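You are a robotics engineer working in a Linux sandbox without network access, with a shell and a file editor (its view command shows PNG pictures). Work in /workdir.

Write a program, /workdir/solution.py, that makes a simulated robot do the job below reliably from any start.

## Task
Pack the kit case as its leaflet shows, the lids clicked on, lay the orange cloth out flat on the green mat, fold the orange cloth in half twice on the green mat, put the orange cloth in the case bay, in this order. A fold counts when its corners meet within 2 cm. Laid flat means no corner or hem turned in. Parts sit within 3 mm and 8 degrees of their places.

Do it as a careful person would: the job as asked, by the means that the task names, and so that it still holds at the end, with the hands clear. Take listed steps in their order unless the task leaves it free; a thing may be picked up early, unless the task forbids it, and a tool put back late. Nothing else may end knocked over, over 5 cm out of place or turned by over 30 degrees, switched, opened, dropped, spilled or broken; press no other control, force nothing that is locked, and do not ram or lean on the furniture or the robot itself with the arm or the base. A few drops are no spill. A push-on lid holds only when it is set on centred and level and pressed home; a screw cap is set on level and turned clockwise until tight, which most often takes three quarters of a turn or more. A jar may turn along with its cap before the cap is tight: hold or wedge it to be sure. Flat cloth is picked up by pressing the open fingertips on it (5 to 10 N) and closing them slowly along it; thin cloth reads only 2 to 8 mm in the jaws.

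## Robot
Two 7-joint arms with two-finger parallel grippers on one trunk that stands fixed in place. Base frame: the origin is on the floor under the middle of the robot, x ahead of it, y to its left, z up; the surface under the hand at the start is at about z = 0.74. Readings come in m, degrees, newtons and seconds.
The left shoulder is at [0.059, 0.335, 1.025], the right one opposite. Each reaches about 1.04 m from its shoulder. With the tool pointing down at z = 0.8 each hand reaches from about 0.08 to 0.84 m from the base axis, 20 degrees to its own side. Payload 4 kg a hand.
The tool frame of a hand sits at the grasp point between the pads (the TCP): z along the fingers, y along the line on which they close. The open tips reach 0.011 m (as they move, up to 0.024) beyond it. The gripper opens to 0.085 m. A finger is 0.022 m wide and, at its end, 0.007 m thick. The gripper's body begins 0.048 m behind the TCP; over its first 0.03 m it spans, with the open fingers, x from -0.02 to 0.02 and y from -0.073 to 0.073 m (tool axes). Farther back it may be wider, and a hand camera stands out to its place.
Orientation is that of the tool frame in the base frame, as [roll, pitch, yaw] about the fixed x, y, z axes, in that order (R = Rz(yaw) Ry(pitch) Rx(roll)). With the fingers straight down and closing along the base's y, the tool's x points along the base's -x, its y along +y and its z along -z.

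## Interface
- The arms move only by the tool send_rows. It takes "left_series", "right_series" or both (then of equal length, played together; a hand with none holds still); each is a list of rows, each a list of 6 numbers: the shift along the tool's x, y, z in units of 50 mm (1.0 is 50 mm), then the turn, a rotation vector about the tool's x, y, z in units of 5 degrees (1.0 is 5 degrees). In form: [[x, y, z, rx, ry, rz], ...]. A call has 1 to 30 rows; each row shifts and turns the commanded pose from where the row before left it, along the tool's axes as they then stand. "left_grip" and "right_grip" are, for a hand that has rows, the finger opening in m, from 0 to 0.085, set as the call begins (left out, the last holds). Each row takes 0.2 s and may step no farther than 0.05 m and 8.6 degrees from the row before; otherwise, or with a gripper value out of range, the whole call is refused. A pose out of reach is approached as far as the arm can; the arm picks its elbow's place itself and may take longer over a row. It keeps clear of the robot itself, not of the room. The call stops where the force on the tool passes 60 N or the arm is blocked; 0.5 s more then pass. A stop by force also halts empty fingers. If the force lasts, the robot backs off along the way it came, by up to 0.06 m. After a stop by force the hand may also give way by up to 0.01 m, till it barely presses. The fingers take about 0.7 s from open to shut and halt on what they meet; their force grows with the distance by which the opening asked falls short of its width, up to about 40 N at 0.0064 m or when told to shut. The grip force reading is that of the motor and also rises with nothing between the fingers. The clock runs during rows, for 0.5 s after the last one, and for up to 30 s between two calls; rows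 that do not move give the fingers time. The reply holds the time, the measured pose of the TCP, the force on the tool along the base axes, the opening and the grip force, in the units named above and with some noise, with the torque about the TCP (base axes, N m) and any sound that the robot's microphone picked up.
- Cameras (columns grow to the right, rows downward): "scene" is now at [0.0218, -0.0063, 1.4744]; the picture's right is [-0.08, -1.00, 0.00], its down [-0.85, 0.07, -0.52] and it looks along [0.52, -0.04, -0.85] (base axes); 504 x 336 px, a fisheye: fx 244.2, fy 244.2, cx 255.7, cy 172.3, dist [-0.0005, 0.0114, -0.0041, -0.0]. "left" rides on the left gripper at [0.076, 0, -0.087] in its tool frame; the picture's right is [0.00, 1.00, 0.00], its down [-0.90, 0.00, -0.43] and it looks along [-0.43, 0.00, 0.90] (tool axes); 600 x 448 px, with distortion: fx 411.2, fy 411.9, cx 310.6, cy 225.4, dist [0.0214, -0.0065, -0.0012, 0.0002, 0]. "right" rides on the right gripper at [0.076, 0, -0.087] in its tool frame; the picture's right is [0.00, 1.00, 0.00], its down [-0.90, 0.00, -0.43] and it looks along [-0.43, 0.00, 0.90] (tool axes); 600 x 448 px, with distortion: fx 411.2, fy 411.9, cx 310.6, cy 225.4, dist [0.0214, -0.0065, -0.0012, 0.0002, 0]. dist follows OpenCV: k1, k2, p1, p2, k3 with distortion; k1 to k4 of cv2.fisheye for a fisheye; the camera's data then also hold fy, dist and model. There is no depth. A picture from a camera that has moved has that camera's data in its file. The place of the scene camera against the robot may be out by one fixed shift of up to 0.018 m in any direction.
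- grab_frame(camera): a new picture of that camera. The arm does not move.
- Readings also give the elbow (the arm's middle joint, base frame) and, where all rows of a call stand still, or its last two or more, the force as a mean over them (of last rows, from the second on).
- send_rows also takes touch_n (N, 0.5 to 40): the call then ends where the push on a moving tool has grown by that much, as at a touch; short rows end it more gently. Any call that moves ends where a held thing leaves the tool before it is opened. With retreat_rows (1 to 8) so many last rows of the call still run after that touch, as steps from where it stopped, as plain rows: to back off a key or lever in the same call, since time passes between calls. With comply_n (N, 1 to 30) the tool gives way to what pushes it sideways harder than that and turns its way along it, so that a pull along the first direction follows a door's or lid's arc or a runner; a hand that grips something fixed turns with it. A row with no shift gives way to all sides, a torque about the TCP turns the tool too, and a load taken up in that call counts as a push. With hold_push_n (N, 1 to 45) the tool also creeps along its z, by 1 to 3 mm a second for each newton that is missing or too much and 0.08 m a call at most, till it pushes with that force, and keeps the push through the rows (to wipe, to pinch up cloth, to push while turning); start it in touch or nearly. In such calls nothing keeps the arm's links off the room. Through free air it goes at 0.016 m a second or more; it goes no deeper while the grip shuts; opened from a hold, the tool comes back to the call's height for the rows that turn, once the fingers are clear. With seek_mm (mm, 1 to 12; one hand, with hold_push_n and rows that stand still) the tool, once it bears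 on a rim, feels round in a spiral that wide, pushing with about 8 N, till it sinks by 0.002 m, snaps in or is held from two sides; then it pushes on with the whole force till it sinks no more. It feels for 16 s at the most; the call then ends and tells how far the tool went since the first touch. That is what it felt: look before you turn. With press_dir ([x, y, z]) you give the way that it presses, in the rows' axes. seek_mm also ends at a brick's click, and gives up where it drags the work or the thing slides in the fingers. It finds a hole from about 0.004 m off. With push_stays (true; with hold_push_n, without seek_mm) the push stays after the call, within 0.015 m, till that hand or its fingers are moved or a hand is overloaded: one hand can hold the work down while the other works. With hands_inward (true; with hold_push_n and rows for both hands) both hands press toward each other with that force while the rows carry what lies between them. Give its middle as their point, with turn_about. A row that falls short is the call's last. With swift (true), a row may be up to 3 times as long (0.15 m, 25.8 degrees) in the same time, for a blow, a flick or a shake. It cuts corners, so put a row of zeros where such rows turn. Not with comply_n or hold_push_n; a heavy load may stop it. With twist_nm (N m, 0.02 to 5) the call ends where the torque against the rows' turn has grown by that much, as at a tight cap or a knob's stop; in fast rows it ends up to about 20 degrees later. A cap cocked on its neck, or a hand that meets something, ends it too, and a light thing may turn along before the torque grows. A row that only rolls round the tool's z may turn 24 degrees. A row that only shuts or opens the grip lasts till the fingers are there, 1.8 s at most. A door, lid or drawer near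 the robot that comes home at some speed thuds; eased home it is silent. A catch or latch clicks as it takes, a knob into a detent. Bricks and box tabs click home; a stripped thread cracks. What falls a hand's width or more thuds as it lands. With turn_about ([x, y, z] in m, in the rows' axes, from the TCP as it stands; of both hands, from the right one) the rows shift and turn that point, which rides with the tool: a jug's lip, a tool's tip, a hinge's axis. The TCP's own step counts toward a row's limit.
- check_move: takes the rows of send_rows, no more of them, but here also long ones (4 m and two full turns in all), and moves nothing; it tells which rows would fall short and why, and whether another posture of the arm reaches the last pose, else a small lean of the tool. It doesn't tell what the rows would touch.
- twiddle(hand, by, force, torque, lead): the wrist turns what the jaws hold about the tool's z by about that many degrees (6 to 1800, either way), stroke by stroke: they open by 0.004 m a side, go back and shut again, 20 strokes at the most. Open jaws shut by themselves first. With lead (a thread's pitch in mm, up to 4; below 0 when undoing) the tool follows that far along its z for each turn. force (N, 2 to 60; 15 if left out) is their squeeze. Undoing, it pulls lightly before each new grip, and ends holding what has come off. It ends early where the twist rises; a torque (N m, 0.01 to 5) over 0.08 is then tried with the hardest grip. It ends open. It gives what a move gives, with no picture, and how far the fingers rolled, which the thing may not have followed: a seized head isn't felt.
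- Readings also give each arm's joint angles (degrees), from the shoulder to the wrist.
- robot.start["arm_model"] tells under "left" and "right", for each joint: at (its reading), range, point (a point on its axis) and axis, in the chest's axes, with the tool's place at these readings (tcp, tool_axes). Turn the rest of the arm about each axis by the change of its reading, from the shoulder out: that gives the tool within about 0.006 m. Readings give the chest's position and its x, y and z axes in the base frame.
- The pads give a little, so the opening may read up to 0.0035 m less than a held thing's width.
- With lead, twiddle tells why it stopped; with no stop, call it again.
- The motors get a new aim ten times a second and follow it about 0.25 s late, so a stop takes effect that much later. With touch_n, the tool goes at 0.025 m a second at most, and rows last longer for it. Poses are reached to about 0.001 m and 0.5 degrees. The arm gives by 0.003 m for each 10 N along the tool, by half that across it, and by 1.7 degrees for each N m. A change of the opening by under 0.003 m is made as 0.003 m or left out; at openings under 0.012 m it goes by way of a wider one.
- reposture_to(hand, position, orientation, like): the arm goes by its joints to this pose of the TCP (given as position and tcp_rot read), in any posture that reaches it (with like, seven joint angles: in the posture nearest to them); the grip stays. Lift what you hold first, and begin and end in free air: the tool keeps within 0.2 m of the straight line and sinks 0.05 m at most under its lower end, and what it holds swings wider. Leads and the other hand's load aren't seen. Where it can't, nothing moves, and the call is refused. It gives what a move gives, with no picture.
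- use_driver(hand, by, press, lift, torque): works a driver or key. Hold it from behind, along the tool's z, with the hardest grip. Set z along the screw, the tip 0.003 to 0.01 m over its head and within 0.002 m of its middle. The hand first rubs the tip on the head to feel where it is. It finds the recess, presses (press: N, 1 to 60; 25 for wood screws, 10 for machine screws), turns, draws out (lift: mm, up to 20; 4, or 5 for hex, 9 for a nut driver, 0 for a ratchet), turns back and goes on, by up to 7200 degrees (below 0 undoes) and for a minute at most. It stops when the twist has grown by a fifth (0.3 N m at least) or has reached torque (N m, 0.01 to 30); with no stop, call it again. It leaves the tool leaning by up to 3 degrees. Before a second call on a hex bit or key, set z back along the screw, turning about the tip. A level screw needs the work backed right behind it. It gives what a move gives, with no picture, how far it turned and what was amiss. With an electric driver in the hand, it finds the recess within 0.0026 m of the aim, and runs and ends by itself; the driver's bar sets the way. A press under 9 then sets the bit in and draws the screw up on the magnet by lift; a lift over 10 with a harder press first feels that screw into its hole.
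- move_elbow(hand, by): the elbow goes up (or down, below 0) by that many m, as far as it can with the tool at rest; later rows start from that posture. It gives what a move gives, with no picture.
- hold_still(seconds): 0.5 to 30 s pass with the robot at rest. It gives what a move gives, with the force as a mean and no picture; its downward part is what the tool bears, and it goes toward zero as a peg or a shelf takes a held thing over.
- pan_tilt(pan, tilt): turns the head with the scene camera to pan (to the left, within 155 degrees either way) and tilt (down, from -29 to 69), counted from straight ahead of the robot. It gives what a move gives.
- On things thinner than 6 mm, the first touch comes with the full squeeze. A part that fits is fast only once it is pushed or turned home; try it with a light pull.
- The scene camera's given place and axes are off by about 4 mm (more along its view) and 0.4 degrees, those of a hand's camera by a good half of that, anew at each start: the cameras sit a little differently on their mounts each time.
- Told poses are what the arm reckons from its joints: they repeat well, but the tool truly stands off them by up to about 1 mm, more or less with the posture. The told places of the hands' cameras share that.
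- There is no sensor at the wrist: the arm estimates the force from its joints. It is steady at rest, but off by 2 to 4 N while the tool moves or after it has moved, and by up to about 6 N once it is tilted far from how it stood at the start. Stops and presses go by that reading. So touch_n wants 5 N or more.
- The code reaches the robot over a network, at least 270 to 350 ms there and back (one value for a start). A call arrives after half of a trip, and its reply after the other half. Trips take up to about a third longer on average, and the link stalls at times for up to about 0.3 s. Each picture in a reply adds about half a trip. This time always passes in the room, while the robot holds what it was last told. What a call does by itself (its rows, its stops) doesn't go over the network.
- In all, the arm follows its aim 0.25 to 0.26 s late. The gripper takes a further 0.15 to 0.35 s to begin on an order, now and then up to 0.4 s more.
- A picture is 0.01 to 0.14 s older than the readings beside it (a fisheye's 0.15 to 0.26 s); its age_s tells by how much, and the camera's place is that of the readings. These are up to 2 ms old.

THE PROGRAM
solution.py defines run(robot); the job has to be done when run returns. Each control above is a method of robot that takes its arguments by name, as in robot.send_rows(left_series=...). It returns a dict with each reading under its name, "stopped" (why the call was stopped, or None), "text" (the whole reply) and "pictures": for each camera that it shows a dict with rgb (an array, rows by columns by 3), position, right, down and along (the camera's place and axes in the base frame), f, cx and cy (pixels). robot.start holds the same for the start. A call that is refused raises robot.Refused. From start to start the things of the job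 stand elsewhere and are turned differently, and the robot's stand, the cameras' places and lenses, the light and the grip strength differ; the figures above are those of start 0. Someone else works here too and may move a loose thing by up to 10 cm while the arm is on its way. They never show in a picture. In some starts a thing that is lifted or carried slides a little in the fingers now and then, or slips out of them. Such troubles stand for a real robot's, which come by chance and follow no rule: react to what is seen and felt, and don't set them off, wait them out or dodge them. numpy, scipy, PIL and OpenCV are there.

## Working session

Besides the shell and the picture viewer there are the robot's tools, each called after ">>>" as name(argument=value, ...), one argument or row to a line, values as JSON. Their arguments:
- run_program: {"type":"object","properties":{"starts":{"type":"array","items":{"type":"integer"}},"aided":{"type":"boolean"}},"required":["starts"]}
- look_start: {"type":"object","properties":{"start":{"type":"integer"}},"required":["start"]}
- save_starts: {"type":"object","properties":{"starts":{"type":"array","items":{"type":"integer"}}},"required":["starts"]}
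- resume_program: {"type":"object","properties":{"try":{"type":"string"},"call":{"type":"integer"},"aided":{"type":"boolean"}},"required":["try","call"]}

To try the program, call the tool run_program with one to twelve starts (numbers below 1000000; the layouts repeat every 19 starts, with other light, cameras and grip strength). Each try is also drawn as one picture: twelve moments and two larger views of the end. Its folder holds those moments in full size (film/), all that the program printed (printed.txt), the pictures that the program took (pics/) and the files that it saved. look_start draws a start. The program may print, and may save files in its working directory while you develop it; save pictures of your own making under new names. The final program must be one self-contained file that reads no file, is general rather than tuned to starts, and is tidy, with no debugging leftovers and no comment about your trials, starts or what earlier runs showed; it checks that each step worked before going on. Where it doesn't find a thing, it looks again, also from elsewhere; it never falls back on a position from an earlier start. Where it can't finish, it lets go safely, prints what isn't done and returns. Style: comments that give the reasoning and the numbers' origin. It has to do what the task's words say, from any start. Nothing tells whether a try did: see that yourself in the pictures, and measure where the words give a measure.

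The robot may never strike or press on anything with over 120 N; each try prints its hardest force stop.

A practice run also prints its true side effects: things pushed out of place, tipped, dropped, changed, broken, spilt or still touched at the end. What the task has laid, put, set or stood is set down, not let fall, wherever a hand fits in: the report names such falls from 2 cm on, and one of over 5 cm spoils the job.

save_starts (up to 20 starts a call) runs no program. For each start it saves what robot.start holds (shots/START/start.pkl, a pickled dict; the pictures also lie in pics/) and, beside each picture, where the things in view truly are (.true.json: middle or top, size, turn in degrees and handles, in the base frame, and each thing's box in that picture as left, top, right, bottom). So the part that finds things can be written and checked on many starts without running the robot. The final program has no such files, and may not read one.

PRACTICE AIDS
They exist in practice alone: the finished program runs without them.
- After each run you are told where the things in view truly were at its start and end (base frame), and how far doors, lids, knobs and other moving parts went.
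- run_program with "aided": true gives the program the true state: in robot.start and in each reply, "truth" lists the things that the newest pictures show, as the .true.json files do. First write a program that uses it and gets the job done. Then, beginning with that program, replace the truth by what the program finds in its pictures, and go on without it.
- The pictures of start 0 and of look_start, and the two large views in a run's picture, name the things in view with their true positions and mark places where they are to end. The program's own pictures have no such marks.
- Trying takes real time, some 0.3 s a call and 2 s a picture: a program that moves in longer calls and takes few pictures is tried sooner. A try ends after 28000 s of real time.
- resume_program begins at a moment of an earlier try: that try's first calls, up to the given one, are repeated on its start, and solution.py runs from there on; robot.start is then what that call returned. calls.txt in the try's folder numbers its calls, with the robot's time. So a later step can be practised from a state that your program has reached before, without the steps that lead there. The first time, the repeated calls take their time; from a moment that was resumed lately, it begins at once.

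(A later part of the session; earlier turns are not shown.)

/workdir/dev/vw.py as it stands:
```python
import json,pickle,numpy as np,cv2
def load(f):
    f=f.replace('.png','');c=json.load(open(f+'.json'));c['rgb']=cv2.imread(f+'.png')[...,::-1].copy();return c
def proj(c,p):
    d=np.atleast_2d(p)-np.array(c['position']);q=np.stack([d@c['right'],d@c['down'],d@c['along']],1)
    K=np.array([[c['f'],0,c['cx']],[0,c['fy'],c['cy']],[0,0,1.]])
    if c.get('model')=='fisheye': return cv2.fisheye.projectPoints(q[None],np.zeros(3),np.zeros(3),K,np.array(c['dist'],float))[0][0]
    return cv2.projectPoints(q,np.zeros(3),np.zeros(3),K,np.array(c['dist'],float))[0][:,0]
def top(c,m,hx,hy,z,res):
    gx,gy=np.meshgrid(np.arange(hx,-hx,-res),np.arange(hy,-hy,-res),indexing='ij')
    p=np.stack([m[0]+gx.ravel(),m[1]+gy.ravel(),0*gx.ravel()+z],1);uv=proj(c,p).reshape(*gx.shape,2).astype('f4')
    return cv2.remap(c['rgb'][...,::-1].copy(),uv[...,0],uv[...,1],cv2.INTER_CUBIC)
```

```bash
cd /workdir; cat src/40_cloth.py src/90_main.py dev/hook.py dev/pre.py dev/y7.py dev/cl.py
```

```text
# ---------------------------------------------------------------------------------- handling the cloth

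JAWS = 0.036                                # the opening for a pinch on one layer
BITE = 0.029                                # corner to inner pad; from 26 mm on the tip buckles up
PRESS = 7                                   # newtons on the cloth while the jaws close
APART = 0.20                                # upright hands need 17 cm between them
NARROW = CLOTH[0] / 4 - 0.020               # half the spacing of the hands on the folded cloth
CAMERAS_OUT = {'left': 270, 'right': -270}  # hands side by side, jaws closing along x


class Cloth:
    """Spreads, folds and stows the cloth.  All three use one move: pinch it at two points, let it
    hang from them so that its own weight straightens it, and lay it down trailing behind them.
    """

    def __init__(self, arms, eyes, mat, case):
        self.arms, self.eyes, self.mat, self.case = arms, eyes, mat, case
        self.edge = mat[0] - MAT[0] / 2 - 0.015         # the bench ends just before the mat
        self.plan = Plan((self.edge, mat[1] - 0.32), mat + vec(0.30, 0.32), 0.001)
        self.missed = []

    # ---- looking

    def outline(self, views, plan):
        return Outline(views, [view.colour('cloth') * ~self.case.covers(view) for view in views], plan)

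    def look(self):
        """From over the mat, and from further places while some or all of the cloth is out of view."""
        self.arms.rise(HANDS, 0.82)
        self.arms.move({'left': self.arms.rest('left'), 'right': self.eyes.above('right', self.mat)},
                       dict.fromkeys(HANDS, WIDE), speed=0.24, settle=1)
        views, outline = [self.eyes.look('right')], None
        for shift in ((-0.12, -0.12), (-0.12, 0.12), (0.08, 0)):
            place = self.mat + shift
            with contextlib.suppress(Trouble):
                outline = self.outline(views, self.plan)
                hidden = outline.points[outline.cut_off & (outline.points[:, 0] > self.edge + 0.005)]
                if not len(hidden):
                    break
                place = np.clip(hidden[len(hidden) // 2], self.mat - 0.12, self.mat + 0.12)
            views.append(self.eyes.overhead('right', place))
        return outline or self.outline(views, self.plan)

    def on_mat(self, sheet):
        corners = sheet.xy + turned(rectangle(sheet.size), sheet.yaw)
        return (abs(corners - self.mat) < MAT / 2).all()

    def lies_as(self, sheet, size, flaw):
        return self.on_mat(sheet) and sheet.flaw < flaw and abs(sheet.size - size).max() < 0.008

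    # ---- moves

    def holds(self, hand):
        """Empty jaws shut to nothing; one pinched layer reads 1.2 mm or more."""
        return 0.0006 < self.arms.width(hand) < 0.02

    def press_on(self, spots, opening):
        self.arms.move({hand: shifted(p, z=0.018) for hand, p in spots.items()},
                       dict.fromkeys(spots, opening), speed=0.12)
        for hand, p in spots.items():
            self.arms.go(hand, shifted(p, z=-0.01), speed=0.025, touch_n=5)

    def pick_up(self, hands):
        self.arms.move({hand: shifted(self.arms.pose(hand), z=0.015) for hand in hands}, speed=0.05)
        say('GRIP', [self.arms.width(hand) for hand in hands])
        return all(self.holds(hand) for hand in hands)

    def pinch(self, spots, opening=JAWS):
        """The slow closing under pressure leaves the grip loose, so the last of it is a plain one."""
        self.press_on(spots, opening)
        self.arms.hold(dict.fromkeys(spots, 0.009), 2, hold_push_n=PRESS)
        self.arms.hold(dict.fromkeys(spots, 0), 2)
        return self.pick_up(spots)

    def let_go(self, opening=0.03, onward=(0.01, 0)):
        arms = self.arms
        arms.hold(dict.fromkeys(HANDS, opening), 2)
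        arms.move({hand: reachable(hand, shifted(arms.pose(hand), onward, 0.075)) for hand in HANDS}, speed=0.1)

    @staticmethod
    def pair(xy, z, half, across=90, tilt=0, yaws=CAMERAS_OUT):
        """The hands at the ends of a level bar that points from the right one to the left one.

        They turn with the bar, and tilt away from each other to make room for their wrists.
        """
        way = heading(across)
        return {hand: pose(xy + SIDE[hand] * half * way, z, yaws[hand] + across - 90, -SIDE[hand] * lean * way)
                for hand, lean in zip(HANDS, np.broadcast_to(tilt, 2))}

    def carry(self, *stops, speed=0.15, settle=0, **options):
        """Through these pairs of poses.  The bar turns about its middle, so it keeps its length."""
        def as_bar(pair):
            left, right = pair['left'], pair['right']
            span = left[:2] - right[:2]
            return vec(*(left + right)[:2] / 2, 90 + wrap(bearing(span) - 90), norm(span) / 2, *left[2:], *right[2:])

        def as_pair(bar):
            end = bar[3] * heading(bar[2])
            return {'left': reachable('left', vec(*bar[:2] + end, *bar[4:8])),
                    'right': reachable('right', vec(*bar[:2] - end, *bar[8:]))}

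        path = [{hand: self.arms.pose(hand) for hand in HANDS}]
        for first, last in itertools.pairwise(map(as_bar, path + list(stops))):
            fine = [as_pair(first + share * (last - first)) for share in np.linspace(0, 1, 7)]
            count = max(sum(rows_between(a[hand], b[hand], speed) for a, b in itertools.pairwise(fine))
                        for hand in HANDS)
            path += [as_pair(first + share * (last - first))
                     for share in np.linspace(0, 1, max(int(np.ceil(count)), 1) + 1)[1:]]
        path = path[1:] + path[-1:] * settle
        return self.arms.play({hand: [pair[hand] for pair in path] for hand in HANDS}, **options)

    def draw_over_edge(self, y, half, tilt, hang, end):
        """Hang the cloth before the bench and draw it up over the edge, which strokes it flat."""
        def at(x, z):
            return self.pair(vec(self.edge + x, y), z, half, tilt=tilt)

        self.carry(at(-0.04, TABLE + hang + 0.015))
        self.carry(at(-0.04, min(TABLE + hang / 3, 0.85)), at(0.035, 0.778), speed=0.14)
        self.carry(at(end - 0.015, 0.765), speed=0.12)

    # ---- spreading

    def grip_on(self, hand, corner, whole=False):
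        """Where to pinch a corner.

        Best is its very tip, closing along the bisector with the outer finger on the mat.  Both
        fingers have to touch, so the hand can lean only about the line on which they close.  Where
        that does not reach, or the tip was missed, both fingers go on the cloth further in.
        """
        def upright(depth, yaw):
            p = pose(corner.xy + depth * heading(corner.inward), TABLE, yaw)
            while yaw_room(hand, p) < 20:
                p[3] -= 180 * np.sign(p[3] - 180 * SIDE[hand])
            return reachable(hand, p, along=heading(p[3]))

        yaw = CAMERAS_OUT[hand] + corner.inward
        choices = [] if whole else [upright(BITE - JAWS / 2, yaw)]
        choices += [upright(0.03, yaw + turn) for turn in (0, 30, -30, 60, -60, 90)]
        return min(choices, key=lambda p: max(norm(p[4:]), 12))

    def choose_corners(self, outline, laid):
        """The two points most likely to be neighbouring corners, one for each hand."""
        corners = [corner for corner in outline.corners() if self.case.distance(corner.xy) > 0.03]
        if laid and corners:
            # What hung lowest came over the edge last, and the lowest point is always a corner.
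            corners.sort(key=lambda corner: corner.xy[0])
            corners[0] = corners[0]._replace(score=0.5 + corners[0].score / 2)
        worths = {}
        for (index, corner), hand in itertools.product(enumerate(corners), HANDS):
            misses = sum(norm(corner.xy - place) < 0.025 for place in self.missed)
            lean = norm(reachable(hand, pose(corner.xy, TABLE, 0))[4:])
            worths[hand, index] = corner.score * 0.4 ** misses / (1 + (lean / 22) ** 4)

        def worth(indices):
            left, right = (corners[index] for index in indices)
            length, across = norm(left.xy - right.xy), abs(wrap(bearing(left.xy - right.xy) - 75))
            value = worths['left', indices[0]] * worths['right', indices[1]]
            value /= (1 + (across / 70) ** 6) * (1 + (0.09 / length) ** 8)
            if outline.straight(left, right):
                value *= 1 + sum(bonus for side, bonus in zip(CLOTH, (2, 3)) if -0.03 < length - side < 0.01)
            return value

        if len(corners) < 2:
            raise Trouble('the cloth shows no two corners')
        best = max(itertools.permutations(range(len(corners)), 2), key=worth)
        say('PAIR', [(corners[i].xy.round(3), round(corners[i].inward), round(corners[i].score, 2)) for i in best], round(worth(best), 2))
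        return {hand: corners[index] for hand, index in zip(HANDS, best)}

    def take_corner(self, hand, corner):
        """Look at the corner from close by, since the other hand's pinch draws the cloth along."""
        for whole in (False, True):
            hover = shifted(self.grip_on(hand, corner, whole), z=0.07)
            self.arms.rise([hand], hover[2] - 0.01)
            view = self.eyes.look_from(hand, hover, JAWS)
            near = self.outline([view], Plan(corner.xy - 0.09, corner.xy + 0.09, 0.0005)).corners()
            near = [(found.score / (1 + (norm(found.xy - corner.xy) / 0.025) ** 2), found) for found in near]
            if not near or max(near, key=lambda entry: entry[0])[0] < 0.08:
                break
            corner = max(near, key=lambda entry: entry[0])[1]
            say('CORNER', hand, corner.xy.round(4), round(corner.inward), round(corner.score, 2))
            if self.pinch({hand: self.grip_on(hand, corner, whole)}):
                return
        self.missed.append(corner.xy)
        raise Trouble(f'the {hand} hand did not get its corner')

    def spread(self, corners):
        """Take two corners, pull the hem between them taut and lay the cloth from the edge on."""
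        arms = self.arms
        self.take_corner('right', corners['right'])
        here, other = arms.pose('right'), corners['left'].xy
        if norm(here[:2] - other) < APART:
            arms.go('right', reachable('right', pose(other + APART * unit(here[:2] - other), 0.755, here[3])), speed=0.1)
        self.take_corner('left', corners['left'])
        self.missed = []
        half, high = norm(arms.pose('left')[:2] - arms.pose('right')[:2]) / 2, TABLE + CLOTH[0] + 0.015
        middle = vec(self.edge + 0.12, self.mat[1] + 0.01)
        self.carry({hand: shifted(arms.pose(hand), z=0.07) for hand in HANDS},
                   self.pair(middle, high, half - 0.003, tilt=10), settle=1)
        if all(map(self.holds, HANDS)):
            self.carry(self.pair(middle, high, norm(CLOTH) / 2 - 0.012, tilt=10), speed=0.015, touch_n=5)
            half = norm(arms.pose('left')[:2] - arms.pose('right')[:2]) / 2 - 0.001
        say('SPAN', round(2 * half, 3), [arms.width(hand) for hand in HANDS])
        # The wider it is held, the less of it hangs: the long side, down to 21 cm from a diagonal.
        end = 0.03 + np.interp(2 * half, [CLOTH[1] + 0.02, norm(CLOTH)], [CLOTH[0], 0.23])
        self.draw_over_edge(middle[1], half, 8, CLOTH[0], end)
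        # Let go under tension, it would jump.
        self.carry(self.pair(vec(self.edge + end, middle[1]), TABLE + 0.006, 0.98 * half, tilt=5), speed=0.1, settle=1)
        self.let_go()

    def iron(self, sheet):
        """A pinch leaves a crease that would turn the corner in later; pressing takes it out.

        The fingers come from inside just over the cloth, which pushes a curled tip outward.
        """
        arms = self.arms
        corners = sorted(sheet.xy + turned(rectangle(sheet.size), sheet.yaw), key=lambda xy: xy[0])
        for two in (corners[:2], corners[2:]):
            spots, inside = {}, {}
            for hand, xy in zip(HANDS, sorted(two, key=lambda xy: -xy[1])):
                inward = sheet.yaw + bearing(np.sign(turned(sheet.xy - xy, -sheet.yaw)))
                spots[hand] = reachable(hand, pose(xy + 0.012 * heading(inward), TABLE + 0.006,
                                                   CAMERAS_OUT[hand] + wrap(inward)))
                spots[hand][2] += 0.011 * np.sin(np.radians(norm(spots[hand][4:])))
                inside[hand] = shifted(spots[hand], 0.025 * heading(inward))
            arms.move({hand: reachable(hand, shifted(p, z=0.04)) for hand, p in inside.items()},
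                      dict.fromkeys(HANDS, 0.0))
            arms.move(inside, speed=0.1, settle=1)
            arms.move(spots, speed=0.04)
            arms.play({hand: [arms.pose(hand)] * 12 for hand in HANDS}, hold_push_n=25)
            arms.rise(HANDS, 0.79, speed=0.1)

    def lay_flat(self):
        """Each laying shows more of the true corners; from two of one side the cloth comes out flat."""
        laid = ironed = False
        for _ in range(12):
            outline = self.look()
            sheet = outline.sheet()
            say('SHEET', round(outline.area / CLOTH.prod(), 3), sheet.xy.round(4), round(sheet.yaw, 1), sheet.size.round(4), round(sheet.flaw, 4))
            if ironed and self.lies_as(sheet, CLOTH, 0.007):
                return sheet
            try:
                if not ironed and self.lies_as(sheet, CLOTH, 0.016):
                    ironed = True
                    self.iron(sheet)
                else:
                    ironed = False
                    self.spread(self.choose_corners(outline, laid))
                    laid = True
            except Trouble as trouble:
                say('TROUBLE', trouble)
                self.put_down()
        raise Trouble('the cloth does not come flat')

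    # ---- folding

    def pinch_middle(self, sheet, half, tilt, opening, yaws=CAMERAS_OUT, shift=0.0):
        """Pinch the line that halves the long side near both of its ends."""
        across = 45 + wrap(sheet.yaw + 45, 180)
        xy = sheet.xy + shift * heading(across)
        self.arms.move({hand: reachable(hand, p) for hand, p in
                        self.pair(xy, 0.90, half + 0.035, across, tilt, yaws).items()},
                       dict.fromkeys(HANDS, opening), speed=0.24)
        spots = {hand: reachable(hand, p, along=heading(across))
                 for hand, p in self.pair(xy, TABLE, half, across, tilt, yaws).items()}
        self.arms.move({hand: shifted(p, z=0.06) for hand, p in spots.items()})
        if not self.pinch(spots, opening):
            raise Trouble('the pinch on the fold line failed')
        return across

    def fold_once(self, sheet):
        """Lifted by its middle the cloth hangs in two equal halves.  It is laid down crosswise, so
        that the hands can stand side by side for the second fold.
        """
        half, hang, yaws = CLOTH[1] / 2 - 0.016, CLOTH[0] / 2, {'left': 270, 'right': -90}
        across = self.pinch_middle(sheet, half, 0, JAWS, yaws)
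        top, turn = TABLE + hang + 0.01, bearing(self.mat) + 25
        way = heading(turn + 90)
        end = vec(self.edge + 0.18, self.mat[1] + 0.05) + way * hang / 2

        def landing(left):
            """A slope 7 cm longer than the cloth, so that it trails and stays straight."""
            return self.pair(end - way * (hang + 0.07) * left, 0.75 + (top - 0.75) * left ** 1.15, half, turn, 0, yaws)

        self.carry(self.pair(sheet.xy, top + 0.025, half, across, 0, yaws),
                   {hand: shifted(p, z=0.02) for hand, p in landing(1).items()}, settle=5)
        self.carry(*map(landing, np.linspace(1, 0, 9)[1:]), speed=0.1)
        self.let_go(0.02, 0.01 * way)

    def fold_again(self, sheet):
        hang = CLOTH[1] / 2
        half, tilt = 0.063, (20, 0)
        across = self.pinch_middle(sheet, half, tilt, 0.05, shift=0.003)
        self.carry(self.pair(sheet.xy, TABLE + hang + 0.03, half, across, tilt))
        y = self.mat[1] + 0.06
        self.draw_over_edge(y, half, 10, hang, 0.21)
        self.carry(self.pair(vec(self.edge + 0.21, y), 0.753, half, tilt=10), speed=0.1, settle=1)
        self.let_go(0.02)

    # ---- stowing

    def take_folded(self, sheet):
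        """Take all four layers by the far edge, which is the fold.

        A pinch from both sides would lift the top layers only.  So the near fingers pin the pile
        down and stay, while the far ones plough under its edge: the hands follow the closing.
        """
        arms, across = self.arms, 90 + wrap(sheet.yaw - 90, 180)
        way, opening = heading(across - 90), 0.040
        xy = sheet.xy + way * (sheet.size[1] / 2 - 0.034 + opening / 2)
        spots = {hand: reachable(hand, p - vec(0, 0, 0, 0, *2 * way), along=heading(across))
                 for hand, p in self.pair(xy, TABLE, NARROW, across, 6).items()}
        arms.move({hand: reachable(hand, p) for hand, p in self.pair(xy, 0.90, NARROW + 0.04, across, 10).items()},
                  dict.fromkeys(HANDS, opening), speed=0.24)
        arms.move({hand: shifted(p, z=0.06) for hand, p in spots.items()})
        self.press_on(spots, opening)
        arms.play({hand: [arms.pose(hand)] * 3 for hand in HANDS}, hold_push_n=PRESS)
        for width in np.linspace(opening, 0, 6)[1:]:
            arms.play({hand: [shifted(arms.pose(hand), -way * opening / 10)] for hand in HANDS},
                      dict.fromkeys(HANDS, width))
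        if not self.pick_up(HANDS):
            raise Trouble('the folded cloth was not caught')
        self.carry(self.pair(xy, 0.93, NARROW, across, 6))

    def stow(self, sheet):
        """Draw the folded cloth in over the lids, as over the bench's edge before."""
        self.take_folded(sheet)

        def at(x, z):
            return self.pair(self.case.at(vec(x, -0.004)), z, NARROW, 90 + self.case.yaw, 6)

        self.carry(at(-0.145, 0.93))
        self.carry(at(-0.14, 0.86), at(-0.10, 0.825), at(-0.04, 0.815), speed=0.1)
        self.carry(at(0.0, 0.79), at(0.035, 0.765), at(0.067, 0.757), speed=0.06, settle=1)
        self.let_go()
        self.arms.park(['right'])
        self.eyes.overhead('left', self.case.xy, WIDE)
        say('BAY')

    def put_down(self):
        """Whatever hangs in a hand is laid on the mat before the fingers open."""
        arms = self.arms
        holding = [hand for hand in HANDS if self.holds(hand)]
        if holding and max(arms.pose(hand)[2] for hand in holding) > 0.78:
            half = max(norm(arms.pose('left')[:2] - arms.pose('right')[:2]) / 2, NARROW)
            arms.rise(HANDS, 0.95)
            self.carry(self.pair(self.mat - vec(0.05, 0), 0.95, half, tilt=10),
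                       self.pair(self.mat + vec(0.05, 0), 0.76, half, tilt=10))
        self.let_go()

    def folded(self, size):
        outline = self.look()
        sheet = outline.sheet()
        say('SHEET', round(outline.area / size.prod(), 3), sheet.xy.round(4), round(sheet.yaw, 1), sheet.size.round(4), round(sheet.flaw, 4))
        if not self.lies_as(sheet, size, 0.016):
            raise Trouble('the fold is not neat')
        return sheet

    def finish(self):
        self.fold_once(self.lay_flat())
        self.fold_again(self.folded(vec(CLOTH[1], CLOTH[0] / 2)))
        self.stow(self.folded(CLOTH / 2))


# ---------------------------------------------------------------------------------- the job

def run(robot):
    arms = Arms(robot)
    eyes = Eyes(arms)
    to_do = ['pack the kit', 'lay the cloth flat, fold it twice and put it in the bay']
    try:
        for hand in HANDS:
            arms.unwind(hand)
        mat, case, view = eyes.find_work()
        for hand in HANDS:
            mat = eyes.calibrate(hand, mat)
        kit = Kit(arms, eyes, case, view)
        kit.pack()
        to_do.pop(0)
        say('NOTE', 'PACKED')
        Cloth(arms, eyes, mat, kit.case).finish()
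        to_do.pop(0)
    except Trouble as trouble:
        say('END', trouble)
        print(f'Stopped because {trouble}.  Not done: {"; ".join(to_do)}.')
    with contextlib.suppress(Trouble):
        arms.park(HANDS)
    if not to_do:
        print('The kit is packed and the folded cloth lies in the bay.')




# ---- development hook (never in the final program)
import time as _t
_out=open('log.txt','w',buffering=1); _t0=_t.time(); TRUTH={}; _n=[0]
_troubles=[0]; MAX_TROUBLES=7; MAX_REAL=3600
def say(*a):
    print(*a,file=_out)
    if a and a[0]=='TROUBLE':
        _troubles[0]+=1
        if _troubles[0]>=MAX_TROUBLES: raise SystemExit('too many troubles')
_KNOWN=['clock','chest position','chest axes','head pan, tilt']+[h+'_'+k for h in HANDS for k in['position','tcp_rot','contact_force','moment','grip_width','finger_force','joint angles','elbow','mean force']]+['stops so far']
import os as _os
_last=[None]
def _pic(): return max(_os.listdir('pics'))[:-4]
_call=Arms.call
def _logged(self,control,**a):
    try: r=_call(self,control,**a)
    except Trouble as e: say('REFUSED',e); raise
    _n[0]+=1
    if _t.time()-_t0>MAX_REAL: say('END','real time up'); raise SystemExit('time')
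    for t in r.get('truth',[]) or []:
        o=TRUTH.get(t['name']); TRUTH[t['name']]=t
        if 'tilt' in t and (not o or t['centre']!=o['centre'] and norm(vec(*t['centre'])-o['centre'])>.0015 or abs(t['tilt']-o['tilt'])>1) and any(k in t['name'] for k in('pot','pusher','kit case')): say('TRUTH',t['name'],t['centre'],'tilt',t['tilt'],'yaw',t['yaw'])
    if control=='grab_frame':
        t=TRUTH.get('orange cloth'); c=(t['own_corners'],t['lies_open'],t['top_z']) if t else (); say(_n[0],'pic',a['camera'],_pic(),*(c if c!=_last[0] else ())); _last[0]=c; return r
    extra=[l[:220] for l in r['text'].split('\n') if l.split(':')[0] not in _KNOWN and 'allow a turn' not in l]
    opt={k:v for k,v in a.items() if 'series' not in k and 'grip' not in k and k not in('position','orientation','like')}
    for h in HANDS:
        if h+'_series' in a or a.get('hand')==h:
            p=self.pose(h); say(_n[0],h[0],*['%.4f'%v for v in p[:3]],*['%.0f'%v for v in p[3:]],'F',*r[h+'_contact_force'],'w',r[h+'_grip_width'],r[h+'_finger_force'],'q',*[int(v) for v in r[h+'_joint angles']],'t',r['clock'],round(_t.time()-_t0),opt or '',extra or ''); extra=None
    return r
Arms.call=_logged
def setup(robot,mat,fix=None):
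    arms=Arms(robot); eyes=Eyes(arms); arms.yaw={h:180.*SIDE[h] for h in HANDS}
    for h in HANDS: arms.yaw[h]=arms.pose(h)[3]
    if fix is not None: eyes.fix['right']=vec(*fix)
    return arms,eyes,Cloth(arms,eyes,vec(*mat),Case(vec(*mat)+(.06,.365),0))
def corners(eyes,tag='',cam='scene'):
    eyes.look(cam); C=vec(*TRUTH['orange cloth']['own_corners']); say('NOTE',tag,' '.join('%.0f,%.0f,%.0f'%tuple((p-(0,0,.74))*1000) for p in C)); return C
FIX20=[-0.00016589,0.00169048,0.00128623,-0.00177518,0.00647707,0.00168987]
def sheet_log(c,tag):
    o=c.look(); s=o.sheet(); say('SHEET',tag,round(o.area/CLOTH.prod(),3),s.xy.round(4),round(s.yaw,1),s.size.round(4),round(s.flaw,4)); return s
def take_near(c,s,depth):
    arms=c.arms; across=90+s.yaw; way=heading(s.yaw); half=CLOTH[1]/2-.016; xy=s.xy-way*(s.size[0]/2-depth)
    arms.move({h:reachable(h,p) for h,p in c.pair(xy,.9,half+.035,across).items()},dict.fromkeys(HANDS,JAWS),speed=.24)
    spots={h:reachable(h,p,along=heading(across)) for h,p in c.pair(xy,TABLE,half,across).items()}
    arms.move({h:shifted(p,z=.06) for h,p in spots.items()})
    c.pinch(spots); return half
def run(robot):
    arms,eyes,c=setup(robot,(.635,-.165),FIX20); e=c.edge; y=c.mat[1]
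    s=sheet_log(c,'start'); depth=.045; half=take_near(c,s,depth); hang=CLOTH[0]-depth; top=TABLE+hang+.01
    at=lambda x,z:c.pair(vec(e+x,y),z,half)
    c.carry(at(.25,top-.05),at(.36,top+.02),settle=5)
    c.carry(*[at(-.015+.375*k,.755+(top-.755)*k**1.15) for k in np.linspace(1,0,9)[1:]],speed=.1)
    c.let_go(.03,(0,0))
    spots={h:shifted(reachable(h,p),(-.1,0)) for h,p in c.pair(vec(e-.015+hang-.045+.1,y),TABLE,half-.01).items()}
    arms.move({h:shifted(p,z=.06) for h,p in spots.items()}); c.press_on(spots,0.0)
    arms.play({h:[arms.pose(h)]*2+[shifted(arms.pose(h),(k*.01,0)) for k in range(1,11)] for h in HANDS},hold_push_n=8); arms.rise(HANDS,.8,speed=.1)
    s=sheet_log(c,'A')
    depth=.035; half=take_near(c,s,depth); hang=CLOTH[0]-depth; top=TABLE+hang+.01
    c.carry(at(.3,top-.05),at(.42,top+.02),settle=5)
    c.carry(*[at(.05+.37*k,.775+(top-.775)*k**1.15) for k in np.linspace(1,0,9)[1:]],speed=.1)
    c.carry(at(.055,.762),at(.075,.746),speed=.05,settle=1); corners(eyes,'landed')
    arms.play({h:[arms.pose(h)]*3 for h in HANDS},hold_push_n=7); arms.hold(dict.fromkeys(HANDS,.034),3,hold_push_n=7); corners(eyes,'unpinched')
    arms.play({h:[shifted(arms.pose(h),(-k*.005,0)) for k in range(1,6)] for h in HANDS},hold_push_n=7); arms.rise(HANDS,.8,speed=.1)
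    s=sheet_log(c,'B')
# dev/cl.py run [montage cols] : cloth summary of a run, and a montage of its overhead views
import sys,re,glob,cv2,numpy as np
sys.path.insert(0,'/workdir/dev'); from mont import mont
def summary(run,show=True):
    L=open(f'/workdir/runs/{run}/log.txt').read().split('\n'); ims=[]; last=None; t=''; C=''
    for l in L:
        w=l.split()
        if not w: continue
        m=re.search(r' t ([\d.]+) (\d+)',l)
        if m: t=f'{float(m[1]):.0f}/{m[2]}'; n=w[0]
        if len(w)>3 and w[1]=='pic':
            last=f'/workdir/runs/{run}/pics/{w[3].rstrip(".")}.png'
            if '[[' in l: c=np.array(eval(l[l.index('[['):l.index(']]')+2])); C=' '.join('%.0f,%.0f,%.0f'%tuple((p-(0,0,.74))*1000) for p in c)+' '+l[l.index(']]')+3:]
        if w[0] in('SHEET','BAY'):
            ims.append(last)
            if show: print(n,t,re.sub(r' +',' ',l),'|',C)
        elif show and w[0] in('PAIR','SPAN','GRIP','TROUBLE','END','REFUSED','NOTE'): print('   ',re.sub(r'np.float64|array| ','',l) if w[0]=='PAIR' else l[:200])
    return ims,last
if __name__=='__main__':
    ims,last=summary(sys.argv[1]); mont(ims+[last]*(last not in ims),int(sys.argv[2]) if len(sys.argv)>2 else 4,.75,crop=(70,0,530,448))
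```

```bash
cd /workdir; cat dev/t.py dev/mock.py dev/mont.py dev/heaps.py; ls runs | tail -50 | tr '\n' ' '; cat runs/035*/log.txt | grep -v '^[0-9]* [lr] ' | head -30
```

```text
import glob,json,pickle,sys,os
_src=''.join(open(f).read() for f in sorted(glob.glob('/workdir/src/*.py')))
exec(compile(_src,'src','exec'))
sys.path.insert(0,'/workdir/dev')
from vw import load
from mont import mont
np.set_printoptions(precision=4,suppress=True,linewidth=200)
CAMAX=np.array([[0,1,0],[-.9023,0,-.4311],[-.4311,0,.9023]]).T
def say(*a): print(*a)
def V(f,fix=np.zeros(6),w=.085):
    c=load(f); v=View(c,fix); v.file=f
    if 'scene' not in f:
        u,_,vt=np.linalg.svd(CAMAX); ca=u@vt
        axes=v.told[1]@ca.T; tcp=v.told[0]-axes@vec(.076,0,-.087); v.hide_fingers(tcp,axes,w); v.tcp=tcp; v.tool=axes
    return v
def pics(run,cam=''): return sorted(glob.glob(f'/workdir/runs/{run}/pics/*{cam}.png'))
def bgr(v): return v.rgb[...,::-1].copy()

import re
def log(run):
    """pictures of a run with the width, truth so far"""
    out=[];w={'l':.085,'r':.085};T={};pose_={}
    for l in open(f'/workdir/runs/{run}/log.txt'):
        t=l.split()
        if len(t)>12 and t[1] in'lr' and 'w' in t: w[t[1]]=float(t[t.index('w')+1]); pose_[t[1]]=vec(*map(float,t[2:8]))
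        elif t and t[0]=='TRUTH':
            m=re.match(r'TRUTH (.*) (\[.*\]) tilt (\S+)',l)
            if m: T[m[1]]=vec(*eval(m[2]),float(m[3]))
        elif len(t)>3 and t[1]=='pic': out.append(dict(n=int(t[0]),cam=t[2],file=f'/workdir/runs/{run}/pics/{t[3].rstrip(".")}',w=w.get(t[2][0],0),T=dict(T),pose=pose_.get(t[2][0])))
    return out
def runfix(run,cam='left'): return calibrate([V(e['file']) for e in log(run) if e['cam']==cam][:4])
PARTS=[(c,k) for k in('pot','lid') for c in LEAFLET_ORDER]+[('dark','pusher')]
TN=lambda p:{'pot':'%s parts pot','lid':'%s pot lid','pusher':'%s pusher'}[p[1]]%p[0]
def layout(s):
    T={}
    for f in glob.glob(f'/workdir/shots/{s%19}/**/*.true.json',recursive=True):
        d=json.load(open(f)); d=d if isinstance(d,list) else d.get('things',d)
        for t in d: T[t['name']]=vec(*t.get('centre',t.get('top',[0,0,0])),0)
    return T
exec(open('/workdir/dev/t11.py').read().split("if __name__")[0])
class Mock:
    class Refused(Exception): pass
    def __init__(s,verbose=False):
        s.F={h:tool_frame(Arms.rest(h)) for h in HANDS}; s.w={h:.085 for h in HANDS}; s.t=0; s.n=0; s.start=s.read(); s.verbose=verbose; s.paths=[]
    def read(s,stopped=None):
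        r={'stopped':stopped,'text':'','clock':s.t}
        for h in HANDS:
            r[h+'_position']=s.F[h][0]; r[h+'_tcp_rot']=Rotation.from_matrix(s.F[h][1]).as_euler('xyz',degrees=True); r[h+'_grip_width']=max(s.w[h],.002); r[h+'_contact_force']=[0,0,0]
        return r
    def send_rows(s,**a):
        s.n+=1; stopped=None; N=max(len(a.get(h+'_series',[])) for h in HANDS); assert 1<=N<=30
        for h in HANDS:
            if h+'_grip' in a: s.w[h]=a[h+'_grip']; assert h+'_series' in a
        for k in range(N):
            for h in HANDS:
                if h+'_series' not in a: continue
                r=np.array(a[h+'_series'][k]); assert norm(r[:3])<=1 and norm(r[3:])*5<=8.6,(h,r)
                p,R=s.F[h]; s.F[h]=(p+R@r[:3]*.05,R@Rotation.from_rotvec(r[3:]*5,degrees=True).as_matrix())
                if 'touch_n' in a and (s.F[h][0]+TIP*s.F[h][1][:,2])[2]<.7415: stopped='as much as was asked'
            if 'touch_n' in a and len([h for h in HANDS if h+'_series' in a])==2 and norm(s.F['left'][0]-s.F['right'][0])>.25: stopped='as much as was asked'
            s.t+=.2; s.paths.append(dict(s.F))
            if stopped: break
        s.t+=.85
        return s.read(stopped)
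def fake(mat,verbose=True):
    m=Mock(); arms=Arms(m); arms.yaw={h:180.*SIDE[h] for h in HANDS}; eyes=Eyes(arms); eyes.look=lambda c:None
    play=arms.play
    def p(paths,*a,**k):
        r=play(paths,*a,**k)
        if verbose: print(m.n,round(m.t),len(next(iter(paths.values()))),*[h[0]+' %.3f %.3f %.3f %.0f %.0f %.0f'%tuple(arms.pose(h))+' r%.0f'%yaw_room(h,arms.pose(h)) for h in paths],k or '')
        return r
    arms.play=p
    return m,Cloth(arms,eyes,vec(*mat),Case(vec(*mat)+(.06,.365),0))
if __name__=='__main__':
    mat=vec(.535,-.265); m,c=fake(mat)
    class O:
        def corners(s): return list(cs.values())
    c.outline=lambda *a:O()
    cs={'left':Corner(mat+(.03,.06),-60,.9,0),'right':Corner(mat+(.1,-.06),110,.9,0)}
    c.spread(cs); S=Sheet(vec(c.edge+.215,mat[1]+.01),1.,CLOTH,0); print('iron'); c.iron(S); print('f1'); c.fold_once(S)
    print('f2'); c.fold_again(Sheet(vec(c.edge+.18,mat[1]+.05),bearing(mat)+25,vec(.253,.1755),0)); print('stow'); c.stow(Sheet(vec(c.edge+.15,mat[1]+.06),-89,CLOTH/2,0)); c.put_down()
import cv2,numpy as np,sys,glob
def mont(files,cols,scale=1,out='/workdir/v/a.png',crop=None,size=(600,448)):
    ims=[]
    for f in files:
        im=cv2.imread(f) if isinstance(f,str) else f
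        if crop and im.shape[:2]==(448,600): im=im[crop[1]:crop[3],crop[0]:crop[2]]
        if im.shape[:2]==(336,504): im=im[20:260,100:420]
        s=size if not crop else (crop[2]-crop[0],crop[3]-crop[1])
        im=cv2.resize(im,(int(s[0]*scale),int(s[1]*scale)),interpolation=cv2.INTER_AREA if scale<1 else cv2.INTER_CUBIC)
        if isinstance(f,str): cv2.putText(im,f.split('_start')[-1].replace('/pics/',' ').replace('.png',''),(3,14),0,.5,(0,255,255),1)
        ims.append(im)
    while len(ims)%cols: ims.append(ims[0]*0)
    cv2.imwrite(out,np.vstack([np.hstack(ims[i:i+cols]) for i in range(0,len(ims),cols)]))
if __name__=='__main__':
    fs=[f for g in sys.argv[3:] for f in sorted(glob.glob(g))]
    mont(fs,int(sys.argv[1]),float(sys.argv[2])); print(len(fs))
import json,pickle,numpy as np,cv2,sys
sys.path.insert(0,'/workdir/dev')
def proj(c,p):
    d=np.atleast_2d(p)-np.array(c['position']);q=np.stack([d@c['right'],d@c['down'],d@c['along']],1)
    K=np.array([[c['f'],0,c['cx']],[0,c['fy'],c['cy']],[0,0,1.]])
    return cv2.projectPoints(q,np.zeros(3),np.zeros(3),K,np.array(c['dist'],float))[0][:,0]
ims=[]
for n in range(19):
    s=pickle.load(open(f'/workdir/shots/{n}/start.pkl','rb'));c=s['pictures']['right']
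    j=json.load(open(f'/workdir/shots/{n}/pics/000_scene.true.json'));T={t['name']:t for t in (j if isinstance(j,list) else j['things'])}
    t=T['orange cloth'];m=t['centre'];N=260
    gx,gy=np.meshgrid(np.linspace(.16,-.16,N),np.linspace(.16,-.16,N),indexing='ij')
    p=np.stack([m[0]+gx.ravel(),m[1]+gy.ravel(),0*gx.ravel()+.748],1);uv=proj(c,p).reshape(N,N,2).astype('f4')
    im=cv2.remap(c['rgb'][...,::-1].copy(),uv[...,0],uv[...,1],cv2.INTER_LINEAR)
    for k,q in enumerate(t['own_corners']):
        u=(int((.16-(q[1]-m[1]))/.32*N),int((.16-(q[0]-m[0]))/.32*N));cv2.circle(im,u,3,(255,255,0),1);cv2.putText(im,f'{k}:{(q[2]-.74)*1000:.0f}',(u[0]+4,u[1]+10),0,.35,(255,255,255),1)
    cv2.putText(im,str(n),(3,14),0,.5,(0,255,255),1);ims.append(im)
ims.append(im*0)
cv2.imwrite('/workdir/v/a.png',np.vstack([np.hstack(ims[i:i+5]) for i in range(0,20,5)]))
008_start5 009_start5 010_start5 011_start5 012_start5 013_start5 014_start5 015_start5 016_start5 017_start5 018_start5 019_start5 020_start5 021_start5 022_start1 022_start10 022_start3 022_start6 023_start1 024_start1 025_start1 026_start20 026_start22 026_start24 026_start26 027_start20 027_start27 027_start29 027_start32 028_start10 028_start3 028_start6 029_start6 030_start20 031_start20 032_start20 033_start38 033_start39 033_start40 033_start41 033_start42 033_start43 033_start44 033_start45 033_start46 033_start47 033_start48 033_start49 034_start20 035_start20 TRUTH red parts pot [0.607, 0.285, 0.767] tilt 0 yaw -97.0
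TRUTH yellow parts pot [0.607, 0.225, 0.767] tilt 0 yaw -174.0
TRUTH blue parts pot [0.607, 0.164, 0.767] tilt 0 yaw 57.0
TRUTH dark pusher [0.606, 0.109, 0.774] tilt 0 yaw 59.0
TRUTH red pot lid [0.607, 0.285, 0.79] tilt 0 yaw -6.0
TRUTH yellow pot lid [0.607, 0.225, 0.79] tilt 0 yaw -112.0
TRUTH blue pot lid [0.607, 0.164, 0.79] tilt 0 yaw -35.0
TRUTH kit case [0.695, 0.2, 0.755] tilt 0 yaw -90.0
2 pic right 395_right [[0.452, -0.028, 0.741], [0.445, -0.281, 0.746], [0.796, -0.285, 0.747], [0.799, -0.046, 0.748]] 0.99 0.748
SHEET start 1.004 [ 0.6222 -0.1602] -1.5 [0.3513 0.2543] 0.0068
GRIP [0.0019, 0.0026]
24 pic right 418_right [[0.414, -0.037, 0.741], [0.416, -0.289, 0.75], [0.768, -0.289, 0.746], [0.766, -0.045, 0.748]] 0.99 0.75
SHEET A 1.017 [ 0.5902 -0.1655] -0.4 [0.3553 0.2543] 0.0048
GRIP [0.0026, 0.0026]
38 pic scene 433_scene [[0.451, -0.037, 0.741], [0.452, -0.29, 0.741], [0.746, -0.294, 0.746], [0.744, -0.05, 0.748]] 0.84 0.762
NOTE landed 451,-37,1 452,-290,1 746,-294,6 744,-50,8
41 pic scene 436_scene [[0.436, -0.038, 0.741], [0.434, -0.291, 0.741], [0.747, -0.293, 0.746], [0.744, -0.05, 0.748]] 0.87 0.768
NOTE unpinched 436,-38,1 434,-291,1 747,-293,6 744,-50,8
46 pic right 441_right [[0.41, -0.036, 0.741], [0.403, -0.29, 0.741], [0.738, -0.3, 0.746], [0.741, -0.055, 0.748]] 0.95 0.76
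SHEET B 0.958 [ 0.5733 -0.1721] -1.9 [0.3339 0.255 ] 0.0064
```

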